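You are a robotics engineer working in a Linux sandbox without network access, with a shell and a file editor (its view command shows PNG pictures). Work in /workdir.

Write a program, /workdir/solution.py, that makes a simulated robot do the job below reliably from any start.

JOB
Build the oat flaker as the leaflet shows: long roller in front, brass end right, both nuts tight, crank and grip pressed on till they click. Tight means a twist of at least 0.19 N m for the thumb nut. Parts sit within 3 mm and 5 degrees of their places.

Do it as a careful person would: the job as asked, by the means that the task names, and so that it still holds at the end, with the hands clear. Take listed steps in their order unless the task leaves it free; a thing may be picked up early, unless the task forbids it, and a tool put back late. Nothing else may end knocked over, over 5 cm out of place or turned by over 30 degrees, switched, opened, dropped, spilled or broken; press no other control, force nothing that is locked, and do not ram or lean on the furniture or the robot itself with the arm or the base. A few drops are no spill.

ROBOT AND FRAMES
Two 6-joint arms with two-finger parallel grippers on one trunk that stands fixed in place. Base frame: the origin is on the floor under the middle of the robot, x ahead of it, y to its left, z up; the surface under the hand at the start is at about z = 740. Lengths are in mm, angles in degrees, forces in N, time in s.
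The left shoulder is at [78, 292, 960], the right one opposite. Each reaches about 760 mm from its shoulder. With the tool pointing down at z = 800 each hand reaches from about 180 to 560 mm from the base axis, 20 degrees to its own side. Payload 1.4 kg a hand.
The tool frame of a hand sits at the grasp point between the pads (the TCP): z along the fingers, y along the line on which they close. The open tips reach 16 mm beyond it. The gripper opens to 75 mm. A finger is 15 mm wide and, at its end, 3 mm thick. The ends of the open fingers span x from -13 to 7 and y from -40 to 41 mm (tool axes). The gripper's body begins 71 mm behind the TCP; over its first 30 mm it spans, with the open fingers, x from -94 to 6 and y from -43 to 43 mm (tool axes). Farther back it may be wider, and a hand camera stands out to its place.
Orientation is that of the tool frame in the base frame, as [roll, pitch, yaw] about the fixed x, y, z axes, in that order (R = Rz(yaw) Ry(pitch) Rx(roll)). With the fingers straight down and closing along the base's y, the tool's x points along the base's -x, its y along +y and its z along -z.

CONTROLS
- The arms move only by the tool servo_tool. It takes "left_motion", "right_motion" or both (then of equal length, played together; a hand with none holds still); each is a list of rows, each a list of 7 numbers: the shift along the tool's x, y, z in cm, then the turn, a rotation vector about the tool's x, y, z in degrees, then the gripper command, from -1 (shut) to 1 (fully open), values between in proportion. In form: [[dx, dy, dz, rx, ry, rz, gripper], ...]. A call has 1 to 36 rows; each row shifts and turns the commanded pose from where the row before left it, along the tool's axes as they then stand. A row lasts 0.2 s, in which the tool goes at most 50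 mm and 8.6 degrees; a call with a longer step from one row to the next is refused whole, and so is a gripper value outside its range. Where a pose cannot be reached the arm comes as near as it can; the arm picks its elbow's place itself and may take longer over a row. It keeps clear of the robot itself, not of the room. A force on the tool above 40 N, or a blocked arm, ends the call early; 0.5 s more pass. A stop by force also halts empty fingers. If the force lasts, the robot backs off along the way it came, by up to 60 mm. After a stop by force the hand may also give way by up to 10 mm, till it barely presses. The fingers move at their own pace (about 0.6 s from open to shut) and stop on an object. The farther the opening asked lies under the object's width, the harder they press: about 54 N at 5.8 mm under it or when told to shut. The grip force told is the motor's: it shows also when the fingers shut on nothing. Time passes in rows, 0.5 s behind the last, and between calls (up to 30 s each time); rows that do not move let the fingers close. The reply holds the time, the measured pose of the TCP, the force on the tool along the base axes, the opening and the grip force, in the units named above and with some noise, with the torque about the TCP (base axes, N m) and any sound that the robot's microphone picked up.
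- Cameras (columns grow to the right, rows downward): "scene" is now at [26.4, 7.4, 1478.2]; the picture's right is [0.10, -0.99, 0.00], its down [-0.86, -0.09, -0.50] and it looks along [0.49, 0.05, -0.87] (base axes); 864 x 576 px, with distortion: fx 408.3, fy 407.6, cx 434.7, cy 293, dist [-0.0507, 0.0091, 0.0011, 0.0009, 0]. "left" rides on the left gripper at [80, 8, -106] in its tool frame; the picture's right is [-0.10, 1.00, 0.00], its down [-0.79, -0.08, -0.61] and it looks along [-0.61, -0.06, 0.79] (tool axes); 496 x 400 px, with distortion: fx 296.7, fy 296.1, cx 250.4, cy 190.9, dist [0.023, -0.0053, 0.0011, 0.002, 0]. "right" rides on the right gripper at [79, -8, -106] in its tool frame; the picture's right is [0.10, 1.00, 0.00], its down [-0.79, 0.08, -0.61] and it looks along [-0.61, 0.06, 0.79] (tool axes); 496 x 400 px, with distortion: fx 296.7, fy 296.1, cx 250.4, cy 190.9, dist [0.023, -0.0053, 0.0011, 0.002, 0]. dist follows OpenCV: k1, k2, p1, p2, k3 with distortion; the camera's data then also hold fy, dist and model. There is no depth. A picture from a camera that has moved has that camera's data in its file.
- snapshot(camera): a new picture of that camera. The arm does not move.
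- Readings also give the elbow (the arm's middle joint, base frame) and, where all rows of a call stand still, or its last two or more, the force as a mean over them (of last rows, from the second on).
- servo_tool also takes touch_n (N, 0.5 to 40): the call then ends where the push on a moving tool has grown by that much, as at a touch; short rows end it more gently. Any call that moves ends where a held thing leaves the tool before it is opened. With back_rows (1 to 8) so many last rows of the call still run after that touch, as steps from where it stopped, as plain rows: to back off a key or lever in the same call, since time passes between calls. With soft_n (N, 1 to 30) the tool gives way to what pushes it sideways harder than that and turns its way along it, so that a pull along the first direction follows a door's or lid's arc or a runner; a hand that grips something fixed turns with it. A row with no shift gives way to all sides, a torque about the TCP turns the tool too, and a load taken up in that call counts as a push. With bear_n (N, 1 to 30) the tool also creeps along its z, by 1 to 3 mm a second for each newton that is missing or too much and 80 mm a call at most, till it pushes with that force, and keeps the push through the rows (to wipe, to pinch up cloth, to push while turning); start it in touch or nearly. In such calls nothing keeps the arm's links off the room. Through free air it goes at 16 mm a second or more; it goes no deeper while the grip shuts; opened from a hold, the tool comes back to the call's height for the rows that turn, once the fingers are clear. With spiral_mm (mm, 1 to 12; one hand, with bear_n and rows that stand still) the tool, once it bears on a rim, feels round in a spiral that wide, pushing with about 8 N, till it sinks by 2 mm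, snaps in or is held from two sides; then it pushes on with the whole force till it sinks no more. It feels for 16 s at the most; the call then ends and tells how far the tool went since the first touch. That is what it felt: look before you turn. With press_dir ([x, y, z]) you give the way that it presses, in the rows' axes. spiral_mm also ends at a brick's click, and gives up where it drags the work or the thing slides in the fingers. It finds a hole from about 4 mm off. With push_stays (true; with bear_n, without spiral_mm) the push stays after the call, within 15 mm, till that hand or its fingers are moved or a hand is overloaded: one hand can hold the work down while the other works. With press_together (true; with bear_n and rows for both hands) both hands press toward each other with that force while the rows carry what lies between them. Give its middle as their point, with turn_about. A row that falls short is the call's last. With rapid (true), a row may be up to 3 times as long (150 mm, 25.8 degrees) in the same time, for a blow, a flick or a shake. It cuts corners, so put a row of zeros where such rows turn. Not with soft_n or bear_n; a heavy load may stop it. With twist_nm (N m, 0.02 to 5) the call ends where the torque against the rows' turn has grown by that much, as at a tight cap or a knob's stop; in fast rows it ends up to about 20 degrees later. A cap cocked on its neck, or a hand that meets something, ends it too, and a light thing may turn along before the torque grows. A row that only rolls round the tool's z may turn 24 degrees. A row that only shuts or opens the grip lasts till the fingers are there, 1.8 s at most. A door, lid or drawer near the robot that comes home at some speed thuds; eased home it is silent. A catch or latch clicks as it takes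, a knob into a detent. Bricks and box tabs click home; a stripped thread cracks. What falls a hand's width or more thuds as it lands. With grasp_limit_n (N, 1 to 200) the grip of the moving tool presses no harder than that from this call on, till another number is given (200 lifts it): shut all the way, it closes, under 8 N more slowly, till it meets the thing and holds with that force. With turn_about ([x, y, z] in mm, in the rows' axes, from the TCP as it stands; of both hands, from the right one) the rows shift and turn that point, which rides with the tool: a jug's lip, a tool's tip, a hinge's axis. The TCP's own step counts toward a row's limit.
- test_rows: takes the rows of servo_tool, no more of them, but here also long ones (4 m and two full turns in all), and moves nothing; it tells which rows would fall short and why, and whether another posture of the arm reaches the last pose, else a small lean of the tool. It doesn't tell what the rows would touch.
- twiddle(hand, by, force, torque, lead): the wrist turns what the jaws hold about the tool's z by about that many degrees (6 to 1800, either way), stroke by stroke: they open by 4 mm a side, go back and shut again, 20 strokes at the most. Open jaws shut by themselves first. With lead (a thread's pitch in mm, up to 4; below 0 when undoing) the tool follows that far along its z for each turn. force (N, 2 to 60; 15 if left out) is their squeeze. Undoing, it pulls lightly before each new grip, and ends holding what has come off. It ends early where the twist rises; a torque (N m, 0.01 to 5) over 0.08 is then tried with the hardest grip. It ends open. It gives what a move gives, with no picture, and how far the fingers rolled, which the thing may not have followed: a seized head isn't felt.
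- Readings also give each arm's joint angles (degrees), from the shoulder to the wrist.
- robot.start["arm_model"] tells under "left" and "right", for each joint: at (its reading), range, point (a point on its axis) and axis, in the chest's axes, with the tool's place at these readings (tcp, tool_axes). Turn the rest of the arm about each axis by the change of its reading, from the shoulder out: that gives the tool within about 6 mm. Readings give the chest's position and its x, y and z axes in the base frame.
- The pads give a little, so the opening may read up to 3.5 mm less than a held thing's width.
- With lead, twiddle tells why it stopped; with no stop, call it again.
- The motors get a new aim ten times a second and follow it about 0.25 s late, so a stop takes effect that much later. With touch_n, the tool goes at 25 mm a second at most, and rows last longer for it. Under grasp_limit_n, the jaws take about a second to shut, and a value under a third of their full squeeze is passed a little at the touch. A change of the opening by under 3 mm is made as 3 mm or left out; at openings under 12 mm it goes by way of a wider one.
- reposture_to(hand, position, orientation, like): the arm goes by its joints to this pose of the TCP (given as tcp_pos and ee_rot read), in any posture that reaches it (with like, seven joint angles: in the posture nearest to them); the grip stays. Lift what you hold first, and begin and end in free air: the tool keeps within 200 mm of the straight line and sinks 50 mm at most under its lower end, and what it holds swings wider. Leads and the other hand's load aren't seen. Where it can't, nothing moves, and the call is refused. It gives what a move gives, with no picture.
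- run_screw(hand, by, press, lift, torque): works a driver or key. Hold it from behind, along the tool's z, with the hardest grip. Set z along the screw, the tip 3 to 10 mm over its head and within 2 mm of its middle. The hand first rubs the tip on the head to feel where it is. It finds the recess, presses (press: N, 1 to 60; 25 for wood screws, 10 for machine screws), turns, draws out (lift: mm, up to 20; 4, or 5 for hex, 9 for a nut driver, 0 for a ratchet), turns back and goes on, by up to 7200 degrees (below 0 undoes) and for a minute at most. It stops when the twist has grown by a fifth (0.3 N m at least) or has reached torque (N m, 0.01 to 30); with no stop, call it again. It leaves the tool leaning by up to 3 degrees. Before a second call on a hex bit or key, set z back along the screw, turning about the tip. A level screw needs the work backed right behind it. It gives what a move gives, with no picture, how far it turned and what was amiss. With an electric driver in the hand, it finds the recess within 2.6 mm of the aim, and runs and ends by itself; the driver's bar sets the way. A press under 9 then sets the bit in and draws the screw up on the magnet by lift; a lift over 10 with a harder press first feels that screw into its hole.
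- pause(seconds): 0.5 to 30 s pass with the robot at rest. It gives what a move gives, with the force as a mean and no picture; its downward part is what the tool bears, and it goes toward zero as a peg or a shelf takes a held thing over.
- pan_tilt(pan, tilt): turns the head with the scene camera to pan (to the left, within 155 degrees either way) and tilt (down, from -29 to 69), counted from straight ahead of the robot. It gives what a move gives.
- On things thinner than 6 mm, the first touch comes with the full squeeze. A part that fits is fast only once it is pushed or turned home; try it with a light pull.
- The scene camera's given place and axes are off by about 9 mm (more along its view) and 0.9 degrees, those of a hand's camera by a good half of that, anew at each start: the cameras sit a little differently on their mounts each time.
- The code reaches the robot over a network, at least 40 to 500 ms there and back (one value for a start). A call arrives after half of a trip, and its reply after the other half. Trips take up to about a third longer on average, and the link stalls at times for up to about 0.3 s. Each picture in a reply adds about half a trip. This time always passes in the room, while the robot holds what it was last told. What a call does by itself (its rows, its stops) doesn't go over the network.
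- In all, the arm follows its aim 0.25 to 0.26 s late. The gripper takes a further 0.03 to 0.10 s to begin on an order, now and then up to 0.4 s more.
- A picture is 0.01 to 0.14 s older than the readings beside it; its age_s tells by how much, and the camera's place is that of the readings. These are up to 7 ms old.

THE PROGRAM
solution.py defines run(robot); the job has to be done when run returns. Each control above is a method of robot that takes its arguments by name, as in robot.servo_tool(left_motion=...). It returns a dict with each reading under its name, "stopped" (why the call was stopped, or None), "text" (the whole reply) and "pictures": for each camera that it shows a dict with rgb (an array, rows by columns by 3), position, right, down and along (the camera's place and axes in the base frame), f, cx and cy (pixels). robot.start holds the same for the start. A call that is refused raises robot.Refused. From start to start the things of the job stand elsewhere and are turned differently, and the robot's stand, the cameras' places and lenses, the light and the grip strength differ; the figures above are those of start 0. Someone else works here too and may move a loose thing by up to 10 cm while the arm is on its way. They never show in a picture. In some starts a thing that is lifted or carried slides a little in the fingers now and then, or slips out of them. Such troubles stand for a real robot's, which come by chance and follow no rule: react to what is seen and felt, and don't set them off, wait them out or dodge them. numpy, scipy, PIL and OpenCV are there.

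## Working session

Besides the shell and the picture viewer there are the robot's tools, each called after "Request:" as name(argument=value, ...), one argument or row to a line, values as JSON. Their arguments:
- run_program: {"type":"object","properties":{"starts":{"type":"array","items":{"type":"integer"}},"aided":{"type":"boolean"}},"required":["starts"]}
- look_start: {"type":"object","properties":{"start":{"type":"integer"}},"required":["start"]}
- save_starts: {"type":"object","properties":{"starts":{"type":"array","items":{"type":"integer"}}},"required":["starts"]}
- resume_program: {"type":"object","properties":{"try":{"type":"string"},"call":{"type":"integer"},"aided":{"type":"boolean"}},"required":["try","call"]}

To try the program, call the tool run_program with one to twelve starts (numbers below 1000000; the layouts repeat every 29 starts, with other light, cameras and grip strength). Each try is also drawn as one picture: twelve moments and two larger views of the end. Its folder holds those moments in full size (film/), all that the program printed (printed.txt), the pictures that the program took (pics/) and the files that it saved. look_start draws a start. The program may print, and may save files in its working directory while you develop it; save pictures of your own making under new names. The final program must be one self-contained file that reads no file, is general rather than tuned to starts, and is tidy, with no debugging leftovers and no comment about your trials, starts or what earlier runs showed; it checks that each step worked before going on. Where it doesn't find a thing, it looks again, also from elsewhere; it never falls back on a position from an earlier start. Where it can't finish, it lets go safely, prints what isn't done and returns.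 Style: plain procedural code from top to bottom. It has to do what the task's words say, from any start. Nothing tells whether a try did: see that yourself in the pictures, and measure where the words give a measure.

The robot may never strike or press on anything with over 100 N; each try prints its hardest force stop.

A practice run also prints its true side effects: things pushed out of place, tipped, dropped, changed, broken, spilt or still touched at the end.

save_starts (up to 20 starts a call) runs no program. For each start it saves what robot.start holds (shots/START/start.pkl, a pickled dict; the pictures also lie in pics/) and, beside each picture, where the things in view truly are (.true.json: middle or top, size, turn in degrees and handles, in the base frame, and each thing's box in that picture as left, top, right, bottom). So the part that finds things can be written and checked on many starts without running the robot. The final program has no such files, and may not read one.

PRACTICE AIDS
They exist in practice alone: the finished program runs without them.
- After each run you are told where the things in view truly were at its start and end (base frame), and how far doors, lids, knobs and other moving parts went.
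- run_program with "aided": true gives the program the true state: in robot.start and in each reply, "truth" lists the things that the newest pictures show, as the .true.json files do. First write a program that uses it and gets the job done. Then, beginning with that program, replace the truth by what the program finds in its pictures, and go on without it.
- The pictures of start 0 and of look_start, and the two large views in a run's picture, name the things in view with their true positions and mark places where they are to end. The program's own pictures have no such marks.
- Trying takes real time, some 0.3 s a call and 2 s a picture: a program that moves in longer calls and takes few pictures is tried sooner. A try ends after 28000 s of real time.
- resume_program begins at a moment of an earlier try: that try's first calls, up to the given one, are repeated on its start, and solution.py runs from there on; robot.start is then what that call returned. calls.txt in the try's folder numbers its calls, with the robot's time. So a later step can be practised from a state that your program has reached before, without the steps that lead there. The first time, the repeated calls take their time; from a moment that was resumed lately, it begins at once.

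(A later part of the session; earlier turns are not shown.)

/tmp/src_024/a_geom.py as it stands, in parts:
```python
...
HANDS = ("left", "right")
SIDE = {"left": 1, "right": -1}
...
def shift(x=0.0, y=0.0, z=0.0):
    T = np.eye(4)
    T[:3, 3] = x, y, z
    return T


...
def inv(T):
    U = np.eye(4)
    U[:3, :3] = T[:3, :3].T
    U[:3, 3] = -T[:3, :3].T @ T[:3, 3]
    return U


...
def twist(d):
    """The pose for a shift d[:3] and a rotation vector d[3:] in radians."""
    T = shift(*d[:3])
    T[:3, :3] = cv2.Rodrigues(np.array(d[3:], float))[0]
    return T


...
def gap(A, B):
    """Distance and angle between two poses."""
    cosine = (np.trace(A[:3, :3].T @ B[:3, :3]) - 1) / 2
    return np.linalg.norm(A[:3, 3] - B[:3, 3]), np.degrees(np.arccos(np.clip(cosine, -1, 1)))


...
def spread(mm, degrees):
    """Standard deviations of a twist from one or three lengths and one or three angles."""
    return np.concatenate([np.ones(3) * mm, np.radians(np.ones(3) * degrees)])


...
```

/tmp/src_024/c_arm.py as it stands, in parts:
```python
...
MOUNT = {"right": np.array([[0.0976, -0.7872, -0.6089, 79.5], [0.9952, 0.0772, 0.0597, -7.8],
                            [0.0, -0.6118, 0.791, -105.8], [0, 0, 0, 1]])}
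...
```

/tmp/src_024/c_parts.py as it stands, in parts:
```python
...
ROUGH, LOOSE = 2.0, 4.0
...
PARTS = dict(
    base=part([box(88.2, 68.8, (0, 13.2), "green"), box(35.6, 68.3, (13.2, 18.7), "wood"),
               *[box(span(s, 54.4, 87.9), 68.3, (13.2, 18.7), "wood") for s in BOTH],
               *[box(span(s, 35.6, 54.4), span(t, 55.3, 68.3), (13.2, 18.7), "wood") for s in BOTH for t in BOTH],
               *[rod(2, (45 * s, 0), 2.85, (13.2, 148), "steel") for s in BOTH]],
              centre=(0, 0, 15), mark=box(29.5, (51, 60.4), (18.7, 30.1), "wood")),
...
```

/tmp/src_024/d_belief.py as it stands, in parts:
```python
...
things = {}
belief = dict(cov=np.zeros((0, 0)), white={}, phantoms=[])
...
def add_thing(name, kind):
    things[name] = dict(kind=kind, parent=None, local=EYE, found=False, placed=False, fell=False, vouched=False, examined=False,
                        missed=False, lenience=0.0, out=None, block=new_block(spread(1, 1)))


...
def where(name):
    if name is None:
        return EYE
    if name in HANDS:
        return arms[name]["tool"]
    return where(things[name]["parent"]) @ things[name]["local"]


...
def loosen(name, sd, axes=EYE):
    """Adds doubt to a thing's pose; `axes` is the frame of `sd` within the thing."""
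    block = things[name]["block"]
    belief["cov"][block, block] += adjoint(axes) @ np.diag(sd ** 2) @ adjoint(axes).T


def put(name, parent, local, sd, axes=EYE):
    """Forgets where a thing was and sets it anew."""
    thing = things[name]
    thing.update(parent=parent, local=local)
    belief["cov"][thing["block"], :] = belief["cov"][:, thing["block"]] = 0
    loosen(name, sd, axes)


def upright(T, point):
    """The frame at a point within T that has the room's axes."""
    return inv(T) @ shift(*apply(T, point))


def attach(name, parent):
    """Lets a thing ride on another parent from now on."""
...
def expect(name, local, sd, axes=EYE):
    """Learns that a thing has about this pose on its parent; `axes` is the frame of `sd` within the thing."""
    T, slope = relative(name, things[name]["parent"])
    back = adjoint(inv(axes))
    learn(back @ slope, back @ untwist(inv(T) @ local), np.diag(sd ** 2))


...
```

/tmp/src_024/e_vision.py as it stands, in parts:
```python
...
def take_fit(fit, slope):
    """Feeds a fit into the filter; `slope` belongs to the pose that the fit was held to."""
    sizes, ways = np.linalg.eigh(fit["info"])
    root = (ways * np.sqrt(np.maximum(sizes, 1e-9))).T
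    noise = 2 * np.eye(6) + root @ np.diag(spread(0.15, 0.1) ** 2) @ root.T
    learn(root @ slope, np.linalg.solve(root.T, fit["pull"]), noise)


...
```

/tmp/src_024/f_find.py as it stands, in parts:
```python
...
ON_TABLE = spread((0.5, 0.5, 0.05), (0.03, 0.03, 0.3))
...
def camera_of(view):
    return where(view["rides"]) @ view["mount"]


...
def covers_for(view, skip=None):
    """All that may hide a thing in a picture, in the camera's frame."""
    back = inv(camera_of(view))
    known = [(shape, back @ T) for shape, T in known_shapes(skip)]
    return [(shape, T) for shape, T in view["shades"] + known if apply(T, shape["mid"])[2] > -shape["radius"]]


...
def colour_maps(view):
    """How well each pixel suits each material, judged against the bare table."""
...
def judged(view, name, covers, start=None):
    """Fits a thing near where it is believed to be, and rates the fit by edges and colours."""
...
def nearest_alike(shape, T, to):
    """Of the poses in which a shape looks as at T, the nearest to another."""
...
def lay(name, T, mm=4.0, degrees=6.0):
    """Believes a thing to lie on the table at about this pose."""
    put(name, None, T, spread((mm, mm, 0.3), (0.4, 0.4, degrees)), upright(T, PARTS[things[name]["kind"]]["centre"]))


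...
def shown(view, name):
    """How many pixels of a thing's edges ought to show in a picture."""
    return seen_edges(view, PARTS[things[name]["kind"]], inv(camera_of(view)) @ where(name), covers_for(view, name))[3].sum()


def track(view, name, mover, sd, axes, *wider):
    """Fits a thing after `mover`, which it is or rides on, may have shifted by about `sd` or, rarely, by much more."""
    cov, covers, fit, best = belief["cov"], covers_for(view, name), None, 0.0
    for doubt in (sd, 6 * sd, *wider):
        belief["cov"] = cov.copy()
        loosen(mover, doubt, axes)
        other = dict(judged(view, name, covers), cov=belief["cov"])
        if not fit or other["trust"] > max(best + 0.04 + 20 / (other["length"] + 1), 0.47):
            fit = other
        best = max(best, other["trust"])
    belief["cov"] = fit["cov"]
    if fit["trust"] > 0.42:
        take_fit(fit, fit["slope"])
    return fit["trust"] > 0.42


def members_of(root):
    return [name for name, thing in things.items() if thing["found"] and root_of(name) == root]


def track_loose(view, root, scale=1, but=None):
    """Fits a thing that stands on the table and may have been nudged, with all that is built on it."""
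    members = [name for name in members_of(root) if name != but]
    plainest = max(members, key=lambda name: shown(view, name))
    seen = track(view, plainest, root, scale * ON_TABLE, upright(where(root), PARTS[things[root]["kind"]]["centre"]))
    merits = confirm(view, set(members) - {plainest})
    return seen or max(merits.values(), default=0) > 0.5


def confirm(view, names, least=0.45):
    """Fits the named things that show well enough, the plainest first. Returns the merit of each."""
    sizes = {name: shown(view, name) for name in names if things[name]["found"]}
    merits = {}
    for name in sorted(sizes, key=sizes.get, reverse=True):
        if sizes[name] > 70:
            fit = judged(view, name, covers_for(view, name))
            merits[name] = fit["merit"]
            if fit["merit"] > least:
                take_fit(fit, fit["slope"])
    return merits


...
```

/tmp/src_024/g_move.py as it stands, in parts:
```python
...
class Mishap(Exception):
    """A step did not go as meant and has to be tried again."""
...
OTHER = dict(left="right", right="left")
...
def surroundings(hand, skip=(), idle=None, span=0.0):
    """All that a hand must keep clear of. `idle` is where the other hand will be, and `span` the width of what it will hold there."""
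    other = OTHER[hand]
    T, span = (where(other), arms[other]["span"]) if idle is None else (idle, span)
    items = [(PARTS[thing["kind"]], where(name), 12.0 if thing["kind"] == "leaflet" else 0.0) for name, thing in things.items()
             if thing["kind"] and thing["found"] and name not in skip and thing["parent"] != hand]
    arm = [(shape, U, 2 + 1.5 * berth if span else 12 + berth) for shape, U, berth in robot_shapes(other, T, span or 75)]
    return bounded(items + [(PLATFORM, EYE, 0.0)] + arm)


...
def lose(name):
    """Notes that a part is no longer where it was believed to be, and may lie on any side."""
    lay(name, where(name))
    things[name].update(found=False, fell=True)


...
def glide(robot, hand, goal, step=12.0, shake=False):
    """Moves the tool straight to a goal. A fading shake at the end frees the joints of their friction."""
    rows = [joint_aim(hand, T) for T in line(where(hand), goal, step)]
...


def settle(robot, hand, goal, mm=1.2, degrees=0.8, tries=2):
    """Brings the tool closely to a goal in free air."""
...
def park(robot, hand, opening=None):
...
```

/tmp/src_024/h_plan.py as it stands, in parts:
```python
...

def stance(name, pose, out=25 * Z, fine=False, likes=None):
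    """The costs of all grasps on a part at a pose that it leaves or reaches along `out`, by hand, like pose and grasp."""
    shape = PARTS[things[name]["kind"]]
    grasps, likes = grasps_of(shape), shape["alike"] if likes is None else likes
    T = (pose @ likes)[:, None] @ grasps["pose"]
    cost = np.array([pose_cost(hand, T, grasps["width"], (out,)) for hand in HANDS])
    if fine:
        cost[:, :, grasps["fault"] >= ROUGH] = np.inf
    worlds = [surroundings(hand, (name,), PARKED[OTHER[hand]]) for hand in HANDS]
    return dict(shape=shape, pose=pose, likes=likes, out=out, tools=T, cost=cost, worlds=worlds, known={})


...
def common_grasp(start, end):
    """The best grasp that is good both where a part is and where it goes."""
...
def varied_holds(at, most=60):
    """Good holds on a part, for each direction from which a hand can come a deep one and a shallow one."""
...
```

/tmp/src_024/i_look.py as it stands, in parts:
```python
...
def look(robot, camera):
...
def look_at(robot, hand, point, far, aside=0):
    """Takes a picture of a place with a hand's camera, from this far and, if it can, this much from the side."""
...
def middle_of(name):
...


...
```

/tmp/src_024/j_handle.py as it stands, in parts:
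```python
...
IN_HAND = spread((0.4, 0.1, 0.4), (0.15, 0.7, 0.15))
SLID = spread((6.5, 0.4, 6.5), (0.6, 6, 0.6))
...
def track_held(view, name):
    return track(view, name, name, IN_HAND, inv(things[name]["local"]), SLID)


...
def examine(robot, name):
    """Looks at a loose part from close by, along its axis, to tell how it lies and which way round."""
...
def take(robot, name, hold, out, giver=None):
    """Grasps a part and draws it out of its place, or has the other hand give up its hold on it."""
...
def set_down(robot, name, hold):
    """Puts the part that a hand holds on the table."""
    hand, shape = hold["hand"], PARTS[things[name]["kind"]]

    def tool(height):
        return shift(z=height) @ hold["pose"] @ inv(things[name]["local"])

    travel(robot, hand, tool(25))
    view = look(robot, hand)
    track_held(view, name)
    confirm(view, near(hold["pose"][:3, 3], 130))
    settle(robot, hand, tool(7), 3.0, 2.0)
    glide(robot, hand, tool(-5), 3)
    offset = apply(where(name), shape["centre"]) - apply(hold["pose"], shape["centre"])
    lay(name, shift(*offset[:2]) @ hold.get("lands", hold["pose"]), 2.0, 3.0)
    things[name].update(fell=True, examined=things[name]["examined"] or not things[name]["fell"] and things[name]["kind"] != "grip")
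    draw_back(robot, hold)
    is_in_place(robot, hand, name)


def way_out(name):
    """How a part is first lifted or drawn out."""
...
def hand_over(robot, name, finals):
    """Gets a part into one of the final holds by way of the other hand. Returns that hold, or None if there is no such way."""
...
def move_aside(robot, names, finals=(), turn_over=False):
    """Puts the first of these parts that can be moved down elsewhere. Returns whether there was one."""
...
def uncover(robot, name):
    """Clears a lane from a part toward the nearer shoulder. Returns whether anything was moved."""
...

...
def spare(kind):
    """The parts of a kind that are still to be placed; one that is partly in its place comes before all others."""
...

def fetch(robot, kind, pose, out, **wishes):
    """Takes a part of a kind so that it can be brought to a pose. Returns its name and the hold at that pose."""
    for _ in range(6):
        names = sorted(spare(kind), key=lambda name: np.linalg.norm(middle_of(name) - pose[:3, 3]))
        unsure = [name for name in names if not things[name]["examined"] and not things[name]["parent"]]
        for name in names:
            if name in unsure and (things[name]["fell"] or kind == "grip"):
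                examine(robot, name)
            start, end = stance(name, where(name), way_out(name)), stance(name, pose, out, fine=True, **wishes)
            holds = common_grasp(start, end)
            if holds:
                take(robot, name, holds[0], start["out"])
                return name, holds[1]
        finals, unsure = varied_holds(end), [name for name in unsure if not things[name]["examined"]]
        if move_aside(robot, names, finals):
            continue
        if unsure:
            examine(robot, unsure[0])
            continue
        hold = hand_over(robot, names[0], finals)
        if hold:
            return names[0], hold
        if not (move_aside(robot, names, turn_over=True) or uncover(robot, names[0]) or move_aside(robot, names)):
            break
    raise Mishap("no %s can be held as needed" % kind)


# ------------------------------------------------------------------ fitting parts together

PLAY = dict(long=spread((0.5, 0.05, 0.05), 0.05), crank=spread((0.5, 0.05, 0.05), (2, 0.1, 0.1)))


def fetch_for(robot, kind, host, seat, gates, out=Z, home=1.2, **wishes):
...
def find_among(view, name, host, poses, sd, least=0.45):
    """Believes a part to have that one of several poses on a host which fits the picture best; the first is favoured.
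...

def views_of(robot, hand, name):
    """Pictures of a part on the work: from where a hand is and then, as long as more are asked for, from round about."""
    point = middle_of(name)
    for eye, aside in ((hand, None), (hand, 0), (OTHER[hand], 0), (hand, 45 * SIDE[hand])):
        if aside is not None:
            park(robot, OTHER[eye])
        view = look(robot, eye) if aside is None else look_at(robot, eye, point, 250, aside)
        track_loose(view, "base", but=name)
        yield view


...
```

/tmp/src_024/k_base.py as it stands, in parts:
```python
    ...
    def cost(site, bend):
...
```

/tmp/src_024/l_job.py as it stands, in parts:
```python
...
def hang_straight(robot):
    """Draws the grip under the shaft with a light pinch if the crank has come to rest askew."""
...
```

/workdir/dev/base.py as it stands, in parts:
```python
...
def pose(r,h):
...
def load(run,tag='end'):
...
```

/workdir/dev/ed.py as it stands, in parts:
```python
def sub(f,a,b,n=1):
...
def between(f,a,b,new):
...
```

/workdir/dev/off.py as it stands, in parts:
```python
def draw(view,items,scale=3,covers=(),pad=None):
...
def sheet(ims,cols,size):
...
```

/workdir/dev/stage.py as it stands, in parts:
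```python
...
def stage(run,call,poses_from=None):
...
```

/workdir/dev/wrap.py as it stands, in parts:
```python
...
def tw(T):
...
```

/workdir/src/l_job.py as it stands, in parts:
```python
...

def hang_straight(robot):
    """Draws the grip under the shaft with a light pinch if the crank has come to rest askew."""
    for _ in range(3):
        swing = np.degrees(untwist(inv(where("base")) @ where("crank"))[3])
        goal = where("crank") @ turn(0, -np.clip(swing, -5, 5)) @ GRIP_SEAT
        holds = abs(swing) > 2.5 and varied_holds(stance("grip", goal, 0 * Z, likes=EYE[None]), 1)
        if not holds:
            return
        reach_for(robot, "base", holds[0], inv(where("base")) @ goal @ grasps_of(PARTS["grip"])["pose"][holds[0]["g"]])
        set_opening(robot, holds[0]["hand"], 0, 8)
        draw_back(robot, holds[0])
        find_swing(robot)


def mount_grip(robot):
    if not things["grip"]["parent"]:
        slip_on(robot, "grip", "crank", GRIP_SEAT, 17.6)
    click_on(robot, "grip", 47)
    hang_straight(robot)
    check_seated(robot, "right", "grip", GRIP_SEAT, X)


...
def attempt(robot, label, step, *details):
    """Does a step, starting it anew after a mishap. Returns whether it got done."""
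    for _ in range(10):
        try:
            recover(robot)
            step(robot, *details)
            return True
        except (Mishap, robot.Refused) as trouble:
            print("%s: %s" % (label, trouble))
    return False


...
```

View /tmp/m.png

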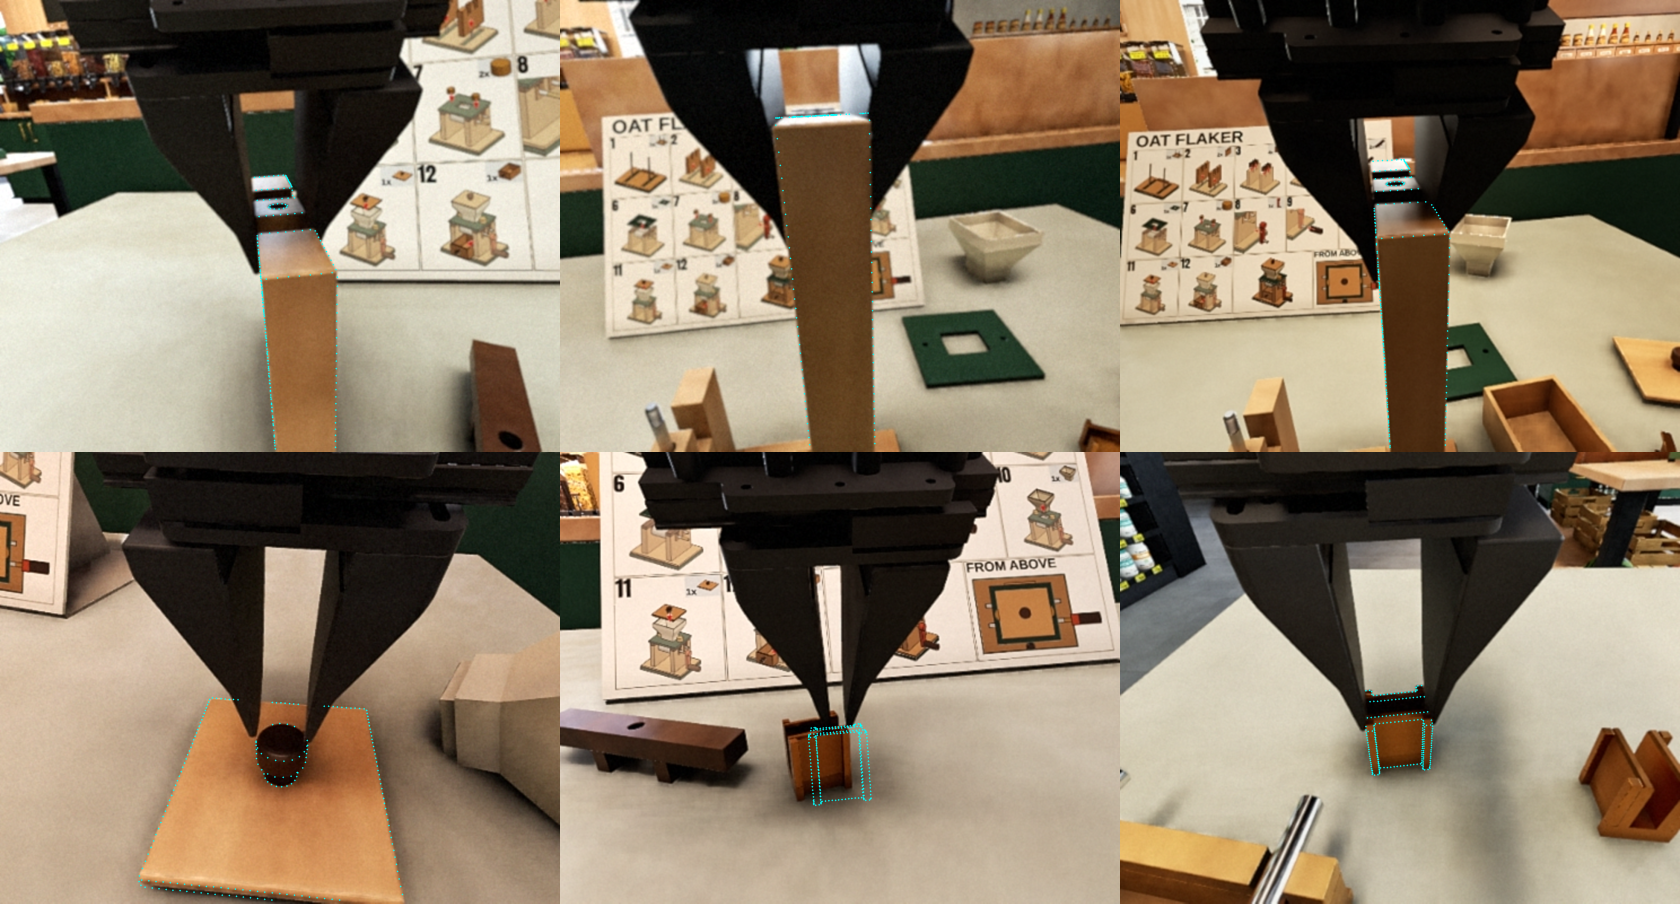

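```bash
cd /workdir && export OMP_NUM_THREADS=1 OPENBLAS_NUM_THREADS=1; cat > /tmp/e1.py <<'E'
exec(open('/workdir/dev/ed.py').read())
between('src/f_find.py','def track(view','def members_of','''def track(view, name, mover, sd, axes, *others):
    """Fits a thing after `mover`, which it is or rides on, may have shifted by about `sd` or, rarely, by much more.
    `others` are further poses that the mover may have come to, each with its doubt."""
    cov, local, covers, fit, best = belief["cov"], things[mover]["local"], covers_for(view, name), None, 0.0
    for start, doubt in ((local, sd), (local, 6 * sd), *others):
        things[mover]["local"], belief["cov"] = start, cov.copy()
        loosen(mover, doubt, axes)
        other = dict(judged(view, name, covers), start=start, cov=belief["cov"])
        if not fit or other["trust"] > max(best + 0.04 + 20 / (other["length"] + 1), 0.47):
            fit = other
        best = max(best, other["trust"])
    things[mover]["local"], belief["cov"] = fit["start"], fit["cov"]
    if fit["trust"] > 0.42:
        take_fit(fit, fit["slope"])
    return fit["trust"] > 0.42


''')
between('src/f_find.py','def track_loose','def confirm','''def track_loose(view, root, scale=1, but=None):
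    """Fits a thing that stands on the table and may have been nudged, with all that is built on it."""
    members = [name for name in members_of(root) if name != but]
    plainest = max((name for name in members if name == root or things[name]["placed"]), key=lambda name: shown(view, name))
    seen = track(view, plainest, root, scale * ON_TABLE, upright(where(root), PARTS[things[root]["kind"]]["centre"]))
    merits = confirm(view, set(members) - {plainest})
    return seen or max(merits.values(), default=0) > 0.5


''')
sub('src/j_handle.py','''    return track(view, name, name, IN_HAND, inv(things[name]["local"]), SLID)
''','''    """Fits a part in the fingers, where it may have slid down."""
    local, down = things[name]["local"], where(things[name]["parent"])[2, :3] * (-1, 0, -1)
    return track(view, name, name, IN_HAND, inv(local), (shift(*14 * down) @ local, SLID))
''')
sub('src/j_handle.py','''    settle(robot, hand, tool(7), 3.0, 2.0)
    glide(robot, hand, tool(-5), 3)
''','''    settle(robot, hand, tool(20), 3.0, 2.0)
    glide(robot, hand, tool(-5), 4)
''')
between('src/j_handle.py','def fetch(robot','# -----','''def fetch(robot, kind, pose, out, **wishes):
    """Takes a part of a kind so that it can be brought to a pose. Returns its name and the hold at that pose.

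    A hold in which the hand's camera looks past the work is only taken where no other can be had."""
    sighted = True
    for _ in range(10):
        names = sorted(spare(kind), key=lambda name: np.linalg.norm(middle_of(name) - pose[:3, 3]))
        unsure = [name for name in names if not things[name]["examined"] and not things[name]["parent"]]
        for name in names:
            if name in unsure and (things[name]["fell"] or kind == "grip"):
                examine(robot, name)
            start, end = stance(name, where(name), way_out(name)), stance(name, pose, out, True, sighted, **wishes)
            holds = common_grasp(start, end)
            if holds:
                take(robot, name, holds[0], start["out"])
                return name, holds[1]
        finals, unsure = varied_holds(end), [name for name in unsure if not things[name]["examined"]]
        if finals and move_aside(robot, names, finals):
            continue
        if unsure:
            examine(robot, unsure[0])
            continue
        hold = hand_over(robot, names[0], finals)
        if hold:
            return names[0], hold
        sighted = not sighted
        if sighted and not (move_aside(robot, names, turn_over=True) or uncover(robot, names[0]) or move_aside(robot, names)):
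            break
    raise Mishap("no %s can be held as needed" % kind)


''')
sub('src/h_plan.py','def stance(name, pose, out=25 * Z, fine=False, likes=None):\n    """The costs of all grasps on a part at a pose that it leaves or reaches along `out`, by hand, like pose and grasp."""',
 'def stance(name, pose, out=25 * Z, fine=False, sighted=False, likes=None):\n    """The costs of all grasps on a part at a pose that it leaves or reaches along `out`, by hand, like pose and grasp.\n    They may be limited to fine ones, and to those in which the hand\'s camera looks down."""')
sub('src/h_plan.py','''        cost[:, :, grasps["fault"] >= ROUGH] = np.inf
''','''        cost[:, :, grasps["fault"] >= ROUGH] = np.inf
    if sighted:
        cost[:, T[..., 2, :3] @ MOUNT["left"][:3, 2] > 0] = np.inf
''')
between('src/j_handle.py','def views_of',None,'''def find_askew(views, name, host, poses):
    """Believes a part to have the pose, widely round one of these, that fits all pictures best. Returns whether it is seen there."""
    def fits(local, sd):
        put(name, host, local, sd)
        return [judged(view, name, covers_for(view, name)) for view in views]

    found = [inv(where(host)) @ camera_of(view) @ fit["pose"]
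             for local in poses for view, fit in zip(views, fits(local, spread(6, 6))) if fit["trust"] > 0.5]
    best = max(found + poses[:1], key=lambda local: sum(fit["trust"] for fit in fits(local, spread(1.5, 1.5))))
    return sum(find_among(view, name, host, [best], spread(1.5, 1.5), 0.5) for view in views) > 1


def views_of(robot, hand, name):
    """Pictures of a part on the work: from where a hand is and then, as long as more are asked for, from round about."""
    point = middle_of(name)
    for eye, aside in ((hand, None), (hand, 0), (OTHER[hand], 0), (hand, 45 * SIDE[hand])):
        if aside is not None:
            park(robot, OTHER[eye])
        view = look(robot, eye) if aside is None else look_at(robot, eye, point, 250, aside)
        track_loose(view, "base", but=name)
        yield view


def spot_on(robot, hand, name, poses, sd):
    """Finds a part on the base in one of these poses."""
    if not any(find_among(view, name, "base", poses, sd) for view in views_of(robot, hand, name)):
        lose(name)
        raise Mishap("the %s is not where it was left" % name)


def check_seated(robot, hand, name, seat, out):
    """Makes sure by sight that a part that was let go sits in its seat. If it does not, finds how it sits."""
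    host, left, views = things[name]["parent"], things[name]["local"], []
    seat = nearest_alike(PARTS[things[name]["kind"]], seat, left)
    poses = [left] + [shift(*out * height) @ seat for height in (0, 3, 6, 12, 20, 28, 36)]
    for view in views_of(robot, hand, name):
        if find_among(view, name, host, poses[1:5] + poses[:1], spread(0.6, 0.7)):
            distance, angle = gap(things[name]["local"], seat)
            if distance < 2.4 and angle < 4:
                expect(name, seat, spread(0.5, 0.5))
                things[name]["placed"] = True
                return
        views.append(dict(view, rides="base", mount=inv(where("base")) @ camera_of(view)))
    if not find_askew(views, name, host, poses):
        lose(name)
    raise Mishap("the %s does not sit in its place" % name)
''')
sub('src/g_move.py','''    lay(name, where(name))
    things[name].update(found=False, fell=True)
''','''    things[name].update(found=False, fell=True, lingers=things[name]["parent"] not in HANDS)
    lay(name, where(name))
''')
sub('src/g_move.py','''"""Notes that a part is no longer where it was believed to be, and may lie on any side."""''','''"""Notes that a part is no longer where it was believed to be, and may lie on any side. Unless it fell, it may linger there."""''')
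sub('src/g_move.py','''    items = [(PARTS[thing["kind"]], where(name), 12.0 if thing["kind"] == "leaflet" else 0.0) for name, thing in things.items()
             if thing["kind"] and thing["found"] and name not in skip and thing["parent"] != hand]
''','''    items = [(PARTS[thing["kind"]], where(name), 12.0 if name == "leaflet" or not thing["found"] else 0.0) for name, thing in things.items()
             if (thing["found"] or thing["lingers"]) and name not in skip and thing["parent"] != hand]
''')
sub('src/d_belief.py','''missed=False, lenience''','''missed=False, lingers=False, lenience''')
between('src/l_job.py','def hang_straight','def mount_grip','')
sub('src/l_job.py','    hang_straight(robot)\n','')
sub('src/l_job.py','for _ in range(10):\n        try:','for _ in range(14):\n        try:')
E
python3 /tmp/e1.py && grep -n '"scene"' src/*.py | head; python3 dev/undef.py; cat src/k_base.py
```

```text
src/i_look.py:21:    add_thing("scene", None)
src/i_look.py:121:    put("scene", None, camera_place(robot.snapshot(camera="scene")["pictures"]["scene"]), spread((9, 9, 12), 1.0))
src/i_look.py:122:    view = look(robot, "scene")
src/i_look.py:140:    view, gone = look(robot, "scene"), []
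src/j_handle.py:315:    for camera in (fit["hand"], "scene"):
unused ['_begin', 'after_tight', 'finger_shape', 'mount_bearing', 'os', 'screw_nut']


# ------------------------------------------------------------------ sliding the base to where both hands reach over it

ROD_OPENING = 24.0
ROD_LIFT = 7.0
ROD_HOLDS = ((65, 48), (85, 38), (85, 62), (105, 25), (105, 50), (105, 68))
WORK_ROOM = hull_of([box((-100, 110), (-130, 75), (0, 20))], 8.0)


def base_path(site, bend):
    """The poses that the base passes: it comes nearer first and, with a bend, goes sideways late. A small turn is made on the way,
    a large one at the site."""
    start = where("base")
    yaw, swing = heading(start[:3, 0]), wrap(heading(site[:3, 0]) - heading(start[:3, 0]))
    early = swing if abs(swing) < 35 else 0
    steps = np.linspace(0, 1, 1 + int(max(gap(start, site)[0] / 25 + 0.55, abs(early) / 10 + 0.5)))
    path = [shift(*start[:2, 3] + share ** np.array([1 / bend, bend]) * (site - start)[:2, 3], TABLE) @ turn(2, yaw + share * early) for share in steps]
    return path + [site @ turn(2, angle) for angle in np.linspace(early - swing, 0, 1 + int(abs(swing - early) / 12))[1:]]


def choose_site():
    """The place for the base and the bend of its way there with the least to clear away."""
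    def cost(site, bend):
        return abs(site[1, 3] - 50) / 70 + bend / 2 + sum(50 if name in FIXTURES else 1 + PARTS[things[name]["kind"]]["radius"] / 50
                                                          for name in in_the_way(PARTS["base"], base_path(site, bend), 18))

    return min(((shift(405, y, TABLE) @ turn(2, -90), bend) for y in range(-20, 101, 10) for bend in (1, 1.5)), key=lambda way: cost(*way))


def on_rod(grip, base):
    return shift(*apply(base, (45 * grip["side"], 0, grip["height"]))) @ grip["axes"]


def rod_grips(hand, path):
    """Ways for a hand to hold a rod, each with its shapes at the poses of the path that it can follow."""
    world, grips = surroundings(hand, ("base",), PARKED[OTHER[hand]]), []
    worlds = [bounded(world["items"] + [(PARTS["base"], T, 0.0)]) for T in path]
    for side, swing, (height, tilt) in itertools.product(BOTH, range(10, 100, 20), ROD_HOLDS):
        grip = dict(hand=hand, side=side, height=height, opening=ROD_OPENING, shapes=[],
                    axes=turn(2, -swing * SIDE[hand]) @ turn(1, -tilt) @ DOWN @ shift(1.5, 0, -5))
        grip["way"] = -STANDOFF * grip["axes"][:3, 2]
        for T, there in zip(path, worlds):
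            tool = on_rod(grip, T)
            shapes = robot_shapes(hand, tool, ROD_OPENING)
            back = shift(*grip["way"]) @ tool
            if min(slack(hand, tool), slack(hand, back)) < 3 or room(shapes + robot_shapes(hand, back, ROD_OPENING), there, 7) < 7:
                break
            grip["shapes"].append(shapes)
        grips.append(grip)
    return grips


def plan_slide(path):
    """Grips on the rods, and how many poses of the path they can take the base through. One hand alone only draws it a little nearer."""
    lefts, rights = (rod_grips(hand, path) for hand in HANDS)
    pairs = [(left, right) for left in lefts for right in rights if left["side"] != right["side"]]
    best, most = None, 1

    def merit(grips, count):
        return count - sum(grip["height"] for grip in grips) / 250

    for pair in sorted(pairs, key=lambda pair: -merit(pair, min(len(grip["shapes"]) for grip in pair))):
        steps = list(zip(pair[0]["shapes"], pair[1]["shapes"]))
        if best and merit(pair, len(steps)) <= merit(best, most):
            break
        count = next((k for k, (left, right) in enumerate(steps) if room(left, bounded(right), 20) < 20), len(steps))
        if count > 1 and (not best or merit(pair, count) > merit(best, most)):
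            best, most = pair, count
    if best:
        return best, most
    singles = [grip for grip in lefts + rights if len(grip["shapes"]) > 3 and gap(path[0], path[3])[0] > 40]
    if not singles:
        raise Mishap("the rods of the base cannot be reached")
    way = (path[3] - path[0])[:3, 3]
    return [min(singles, key=lambda grip: grip["height"] + (grip["axes"][:3, 2] - grip["side"] * path[0][:3, 0]) @ way)], 4


def haul(robot, grips, path):
    """Draws the base along the path by its rods. The hands take some of its weight, and pull the harder the more it lags."""
    pulls = {grip["hand"]: 2.0 for grip in grips}
    for A, B in zip(path, path[1:]):
        ways = {grip["hand"]: (on_rod(grip, B) - on_rod(grip, A))[:3, 3] for grip in grips}
        ways = {hand: way / max(np.linalg.norm(way), 3) for hand, way in ways.items()}
        for shares in ((0.25, 0.5, 0.75, 1), *[(1, 1, 1)] * 4):
            tools = {grip["hand"]: [on_rod(grip, blend(A, B, share)) for share in shares] for grip in grips}
            play_joints(robot, {hand: [bearing_on(hand, T, T[:3, 3], ROD_LIFT * Z + pulls[hand] * ways[hand]) for T in tools[hand]] for hand in tools})
            lags = {hand: (tools[hand][-1] - where(hand))[:3, 3] @ ways[hand] for hand in tools}
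            log("HAUL", *["%s pull %.1f lag %.1f off %s F %s" % (h, pulls[h], lags[h], (tools[h][-1] - where(h))[:3, 3], arms[h]["force"]) for h in tools])
            pulls = {hand: np.clip(pulls[hand] + 0.25 * lags[hand], 0, 22) for hand in pulls}
            if max(lags.values()) < (3 if B is path[-1] else 10):
                break
        if max(lags.values()) > 25:
            return


def slide_base(robot, grips, path):
    """Takes hold of the rods and slides the base along the path; it is too heavy to carry."""
    hands = [grip["hand"] for grip in grips]
    for hand, grip in zip(hands, grips):
        travel(robot, hand, outside(grip, on_rod(grip, where("base"))), ROD_OPENING)
        arms[hand]["hold"] = grip
        check_place(robot, hand, "base")
        settle(robot, hand, shift(*grip["way"]) @ on_rod(grip, where("base")), tries=1)
        settle(robot, hand, on_rod(grip, where("base")), 3.0, 3.0)
        set_opening(robot, hand, 0)
        if not 3 < arms[hand]["width"] < 8:
            raise Mishap("the fingers missed a rod")
    try:
        haul(robot, grips, path)
        relax(robot, *hands)
    finally:
        rods = {grip["side"]: apply(where(grip["hand"]), (-1.5, 0, 5)) for grip in grips}
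        across = rods[1] - rods[-1] if len(rods) > 1 else 90 * where("base")[:3, 0]
        middle = np.mean([rod - side * across / 2 for side, rod in rods.items()], axis=0)
        lay("base", shift(*middle[:2], TABLE) @ turn(2, heading(across)), 3.0, 3.0)
        for hand, grip in zip(hands, grips):
            arms[hand]["exit"] = outside(grip, where(hand))
    for hand in hands[::-1]:
        set_opening(robot, hand, ROD_OPENING)
        glide(robot, hand, arms[hand]["exit"], 10)
        track_loose(look(robot, hand), "base")
        park(robot, hand)


def place_base(robot):
    """Clears a way and brings the base before the robot, front forward."""
    site, bend = choose_site()
    for _ in range(20):
        if gap(where("base"), site)[0] < 12 and gap(where("base"), site)[1] < 6:
            belief["reserved"] = [(WORK_ROOM, where("base"))]
            things["base"]["placed"] = True
            return
        path = base_path(site, bend)
        belief["reserved"] = [(PARTS["base"], T) for T in path] + [(WORK_ROOM, site)]
        blockers = set(in_the_way(PARTS["base"], path, 18))
        if not move_aside(robot, sorted(blockers - set(FIXTURES))):
            refresh(robot)
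            if blockers.issuperset(in_the_way(PARTS["base"], path, 18)):
                grips, count = plan_slide(path)
                slide_base(robot, grips, path[:count])
    raise Mishap("the base did not get to its place")
```

```bash
cd /workdir && export OMP_NUM_THREADS=1 OPENBLAS_NUM_THREADS=1; cat > /tmp/e2.py <<'E'
exec(open('/workdir/dev/ed.py').read())
between('src/j_handle.py','def check_seated',None,'''def check_seated(robot, hand, name, seat, out):
    """Makes sure by sight that a part that was let go sits in its seat. If it does not, finds how it sits."""
    host, left, views, doubts = things[name]["parent"], things[name]["local"], [], 0
    seat = nearest_alike(PARTS[things[name]["kind"]], seat, left)
    raised = [shift(*out * height) @ seat for height in (0, 3, 6, 12, 20, 28, 36)]
    for view in views_of(robot, hand, name):
        views.append(dict(view, rides="base", mount=inv(where("base")) @ camera_of(view)))
        if find_among(view, name, host, raised[:4] + [left], spread(0.6, 0.7)):
            distance, angle = gap(things[name]["local"], seat)
            if distance < 2.4 and angle < 4:
                expect(name, seat, spread(0.5, 0.5))
                things[name]["placed"] = True
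                return
            doubts += 1
            if doubts > 1:
                break
    if not find_askew(views, name, host, [left] + raised):
        lose(name)
    raise Mishap("the %s does not sit in its place" % name)
''')
sub('src/j_handle.py','stance(name, pose, out, True, sighted, **wishes)','stance(name, pose, out, fine=True, sighted=sighted, **wishes)')
E
python3 /tmp/e2.py; cat > /tmp/t3.py <<'E'
exec(open('/workdir/dev/stage.py').read())
import re
ims=[]
def trial(run,calls,name,host,seat):
    views=[]
    for c in calls:
        v,r=stage(run,c); colour_maps(v); views.append(dict(v,rides='base',mount=inv(where('base'))@r['cam']))
    for n in things:
        if n not in('base','scene') and np.linalg.norm(middle_of(n)[:2]-middle_of('base')[:2])<130: attach(n,'base')
    t0=time.time(); raised=[shift(z=h)@seat for h in (0,3,6,12,20,28,36)]
    ok=find_askew(views,name,host,[seat]+raised); print(run,calls,name,ok,tw(inv(seat)@things[name]['local']),'%.0fs'%(time.time()-t0))
    for v in views[-2:]: ims.append(draw(v,[(PARTS[things[name]['kind']],inv(camera_of(v))@where(name))],3,v['shades']))
trial('024_start110',(914,916,919,922),'hopper','deck',shift(z=1.2))
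trial('023_start65',(485,487,490,493),'deck','base',shift(z=130.2))
sheet(ims,2,600)
E
python3 /tmp/t3.py; grep -h "MISHAP" runs/02[2-4]*/log.txt | grep -E "sit in|be seen in" | head -30;  grep -l -E "MISHAP.*(sit in|be seen in)" runs/02[2-4]*/log.txt
```

```text
024_start110 (914, 916, 919, 922) hopper True [ 0.03  8.29  3.93 15.37  0.11 -0.11] 13s
 493  1135 MISHAP the deck is not to be seen in its place
1482  4051 MISHAP the lid is not to be seen in its place
1609  4405 MISHAP the lid is not to be seen in its place
 252   661 MISHAP the bearing 1 does not sit in its place
 299   748 MISHAP the bearing 4 does not sit in its place
 922  2497 MISHAP the hopper is not to be seen in its place
runs/023_start65/log.txt
runs/023_start69/log.txt
runs/023_start72/log.txt
runs/023_start77/log.txt
runs/024_start110/log.txtTraceback (most recent call last):
  File "/tmp/t3.py", line 14, in <module>
    trial('023_start65',(485,487,490,493),'deck','base',shift(z=130.2))
    ~~~~~^^^^^^^^^^^^^^^^^^^^^^^^^^^^^^^^^^^^^^^^^^^^^^^^^^^^^^^^^^^^^^
  File "/tmp/t3.py", line 11, in trial
    ok=find_askew(views,name,host,[seat]+raised); print(run,calls,name,ok,tw(inv(seat)@things[name]['local']),'%.0fs'%(time.time()-t0))
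  File "/workdir/src/j_handle.py", line 439, in find_askew
    for local in poses for view, fit in zip(views, fits(local, spread(6, 6))) if fit["trust"] > 0.5]
                                                   ~~~~^^^^^^^^^^^^^^^^^^^^^
  File "/workdir/src/j_handle.py", line 435, in fits
    put(name, host, local, sd)
    ~~~^^^^^^^^^^^^^^^^^^^^^^^
  File "/workdir/src/d_belief.py", line 94, in put
    thing = things[name]
            ~~~~~~^^^^^^
KeyError: 'deck'
```

View /tmp/m.png

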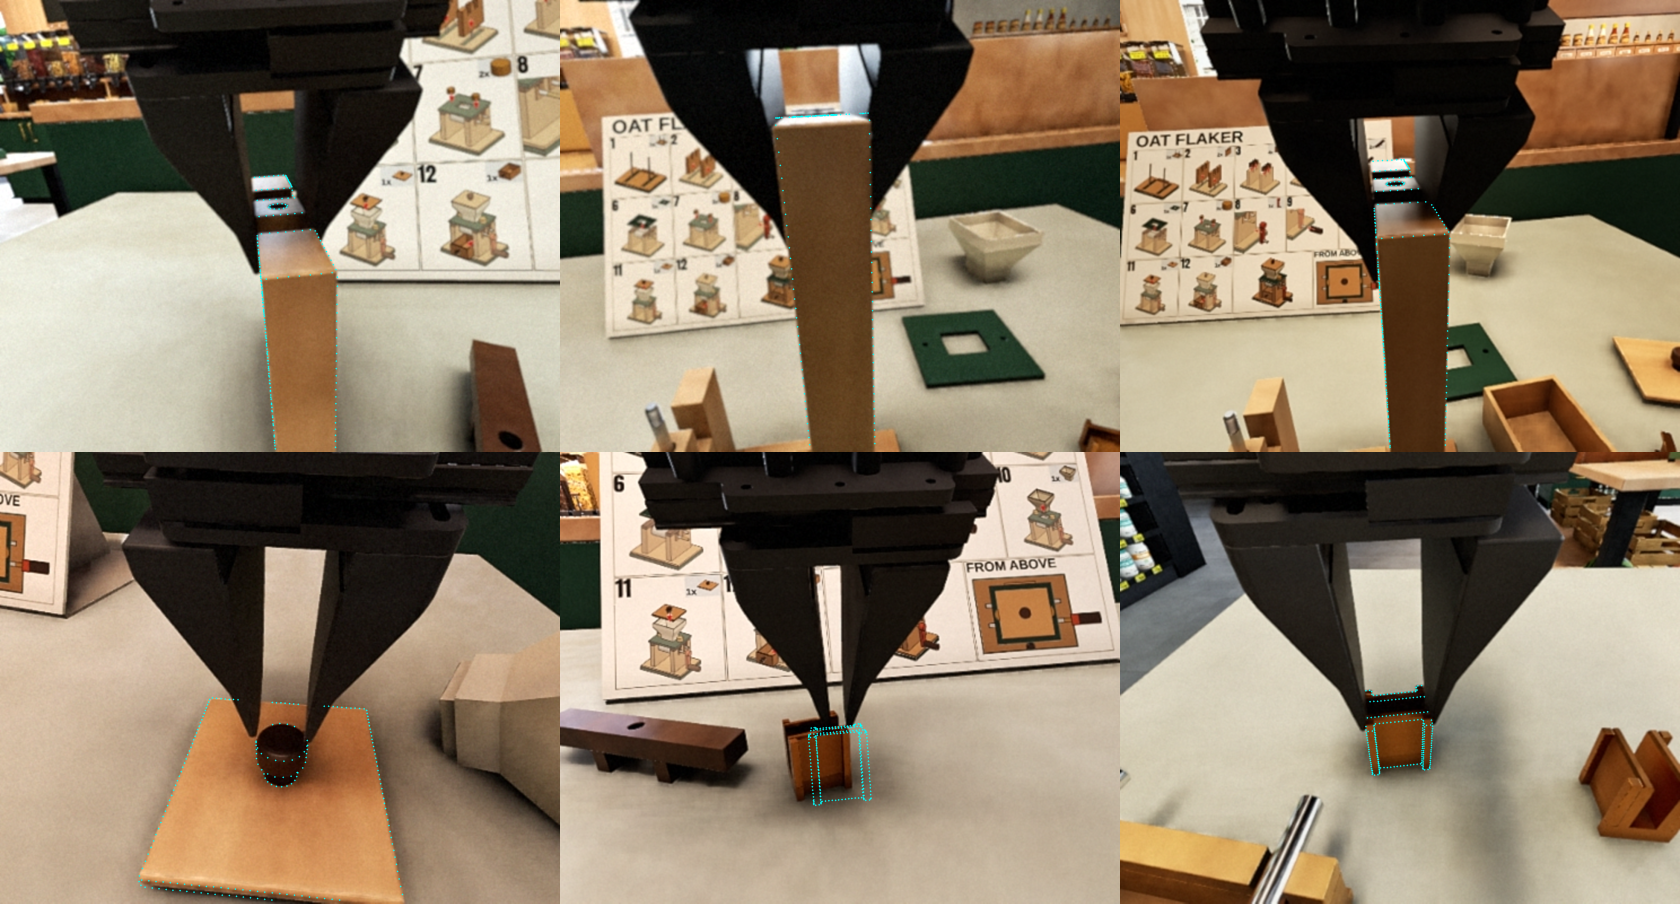

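```bash
cd /workdir && export OMP_NUM_THREADS=1 OPENBLAS_NUM_THREADS=1; sed -i "s/^    for n in things:/    if name not in things: add_thing(name,name); things[name]['found']=True\n    for n in things:/" /tmp/t3.py; cat > /tmp/t4.py <<'E'
exec(open('/workdir/dev/stage.py').read())
H=[x for x in pickle.load(open('/tmp/held.pkl','rb')) if x[3] and x[0].startswith(sys.argv[1])]
rng=np.random.default_rng(0); H=[H[k] for k in sorted(rng.choice(len(H),int(sys.argv[2]),replace=False))]; n=0
for run,call,name,own,ok,d in H:
    v,r=stage(run,call); d=np.r_[d[:3],np.radians(d[3:])]
    T0=where(name)@inv(twist(d)); tool=r['tool'][r['rides']]; T1=where(name)
    add_thing('hand',None); put('hand',None,tool,spread(.01,.01)); put(name,'hand',inv(tool)@T0,spread(.4,.3))
    seen=track_held(v,name); n+=1
    if gap(T1,where(name))[0]>3 or seen!=ok: print(run,call,name,ok,seen,tw(inv(T1)@where(name)),flush=True)
print(n)
E
(python3 /tmp/t4.py 024 600 > /tmp/t4a.txt 2>&1 &) ; python3 /tmp/t3.py; python3 /tmp/t4.py 023 450 > /tmp/t4b.txt 2>&1; sleep 30; cat /tmp/t4a.txt /tmp/t4b.txt
```

```text
024_start110 (914, 916, 919, 922) hopper True [ 0.03  8.29  3.93 15.37  0.11 -0.11] 14s
023_start65 (485, 487, 490, 493) deck True [-11.73  -0.93  19.19   0.1   -0.28   0.75] 16s
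024_start110 889 hopper True True [ 1.2  -6.45  3.08 -3.61  0.17  1.74]
024_start88 406 keeper 2 True True [ -0.3   21.04 -30.88  11.67   0.22   0.19]
024_start88 417 keeper 2 True True [  0.88   7.52 -43.78  13.98  -0.07   0.24]
024_start88 421 keeper 2 True True [  0.26   6.77 -44.66  14.59  -0.18   0.06]
024_start88 432 keeper 2 True True [  0.83  11.85 -43.05  14.53  -0.31   0.19]
024_start88 439 keeper 2 True True [ -0.02   8.53 -41.32  16.43  -0.12  -0.02]
024_start88 446 keeper 2 True True [  0.8    7.24 -43.92  14.68  -0.34   0.14]
024_start88 454 keeper 2 True True [  0.83   7.66 -42.72  15.17  -0.23   0.13]
024_start93 152 cheek 1 True True [ -0.05  -2.12 -34.51  -1.62   0.13   0.15]
024_start93 154 cheek 1 True True [  0.06  -1.12 -38.44  -1.06  -0.01   0.05]
024_start93 157 cheek 1 True True [  0.07  -0.53 -38.82  -0.68  -0.01   0.05]
024_start93 177 cheek 1 True True [  0.02  -2.31 -32.16  -1.21  -0.08   0.11]
024_start93 186 cheek 1 True True [ -1.25  -0.05 -18.65   0.23   0.24  -0.95]
024_start93 192 cheek 1 True True [-0.75 -1.99 26.69 -2.34  0.69 -0.18]
023_start66 1020 hopper False True [ 0.29  0.22  0.39  0.14 -0.23  0.06]
023_start66 1049 lid False True [ 0.43 -0.37  0.25 -0.53 -0.42 -0.26]
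023_start72 264 bearing 1 True True [ 0.1   6.69 -2.6  15.75 -0.2  -0.01]
023_start73 563 deck True True [  0.46   1.25 -21.27 -20.24   0.02   0.28]
023_start77 43 bearing 4 True False [ 0.17  0.14 -1.8  -1.8  -1.2  29.7 ]
450
```

View /tmp/m.png

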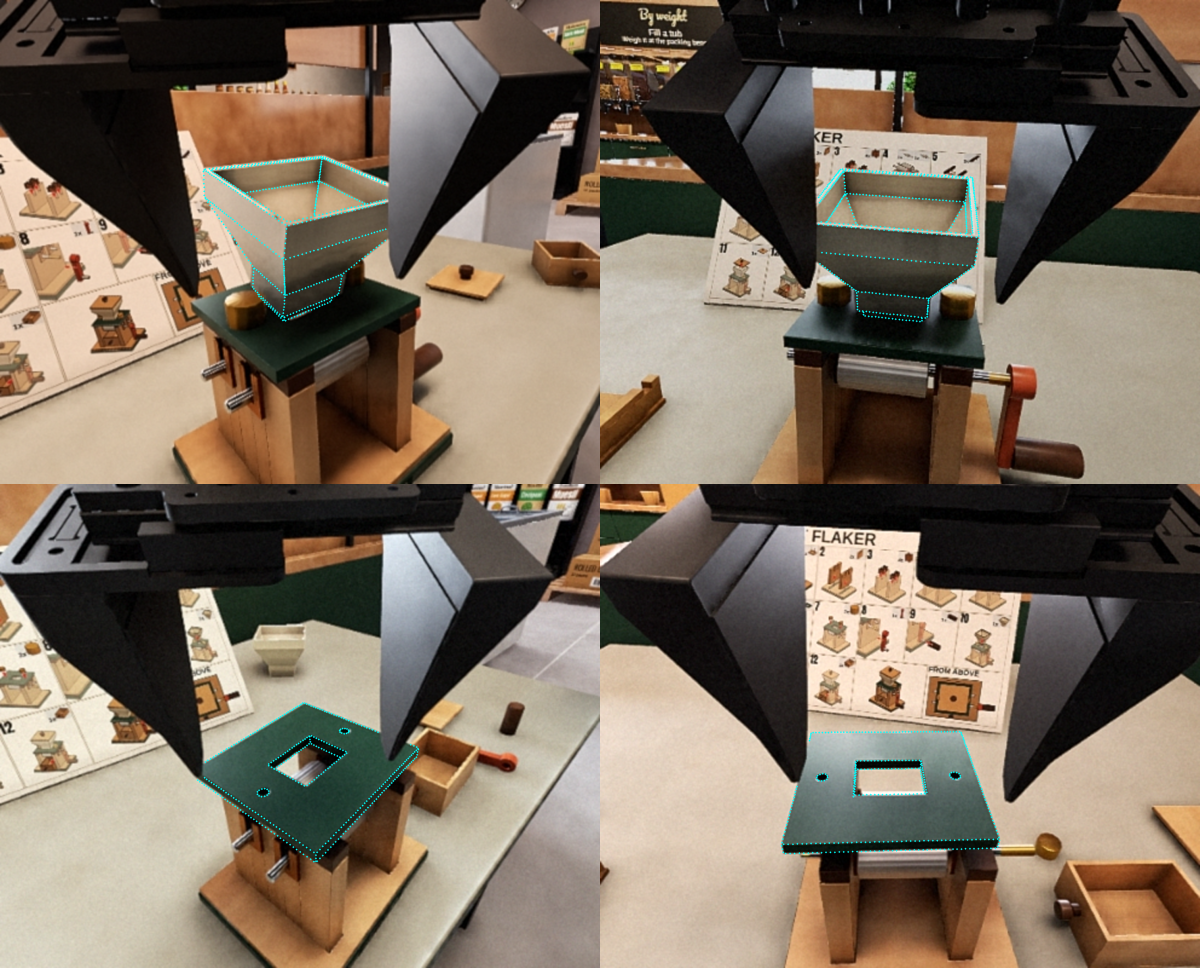

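```bash
cd /workdir && export OMP_NUM_THREADS=1 OPENBLAS_NUM_THREADS=1; cat /tmp/t4a.txt | tail -3; cat > /tmp/t5.py <<'E'
exec(open('/workdir/dev/stage.py').read())
H={(r,c):(n,d) for r,c,n,own,ok,d in pickle.load(open('/tmp/held.pkl','rb'))}
ims=[]; _j=judged
def judged(*a):
    f=_j(*a); print('    t%.2f m%.2f q%.2f c%.2f s%.0f L%d'%(f['trust'],f['merit'],f['quality'],f.get('colour',0),f.get('strain',0),f['length'])); return f
for a in sys.argv[1:]:
    run,call=a.split(':'); run=run.replace('_','_start'); call=int(call)
    v,r=stage(run,call); name,d=H[run,call]; d=np.r_[d[:3],np.radians(d[3:])]; print(a)
    T0=where(name)@inv(twist(d)); tool=r['tool'][r['rides']]; T1=where(name)
    add_thing('hand',None); put('hand',None,tool,spread(.01,.01)); put(name,'hand',inv(tool)@T0,spread(.4,.3))
    track_held(v,name)
    for T in (T1,where(name)): ims.append(draw(v,[(PARTS[things[name]['kind']],inv(r['cam'])@T)],3,v['shades'],pad=None))
sheet(ims,4,430)
E
python3 /tmp/t5.py 024_88:406 024_88:421 023_73:563 024_93:192
```

```text
024_start93 186 cheek 1 True True [ -1.25  -0.05 -18.65   0.23   0.24  -0.95]
024_start93 192 cheek 1 True True [-0.75 -1.99 26.69 -2.34  0.69 -0.18]
600
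024_88:406
    t0.49 m0.19 q0.76 c0.08 s0 L201
    t0.50 m0.19 q0.77 c0.08 s0 L195
    t0.74 m0.74 q0.77 c0.76 s10 L393
024_88:421
    t0.46 m0.20 q0.69 c0.11 s0 L196
    t0.47 m0.20 q0.70 c0.11 s0 L196
    t0.61 m0.59 q0.66 c0.64 s12 L219
023_73:563
    t0.55 m0.26 q0.80 c0.14 s0 L1322
    t0.55 m0.26 q0.80 c0.14 s0 L1322
    t0.76 m0.60 q0.95 c0.42 s15 L1103
024_93:192
    t0.41 m0.38 q0.49 c0.59 s18 L1085
    t0.63 m0.57 q0.72 c0.56 s13 L1101
    t0.64 m0.64 q0.65 c0.83 s1 L1056
```

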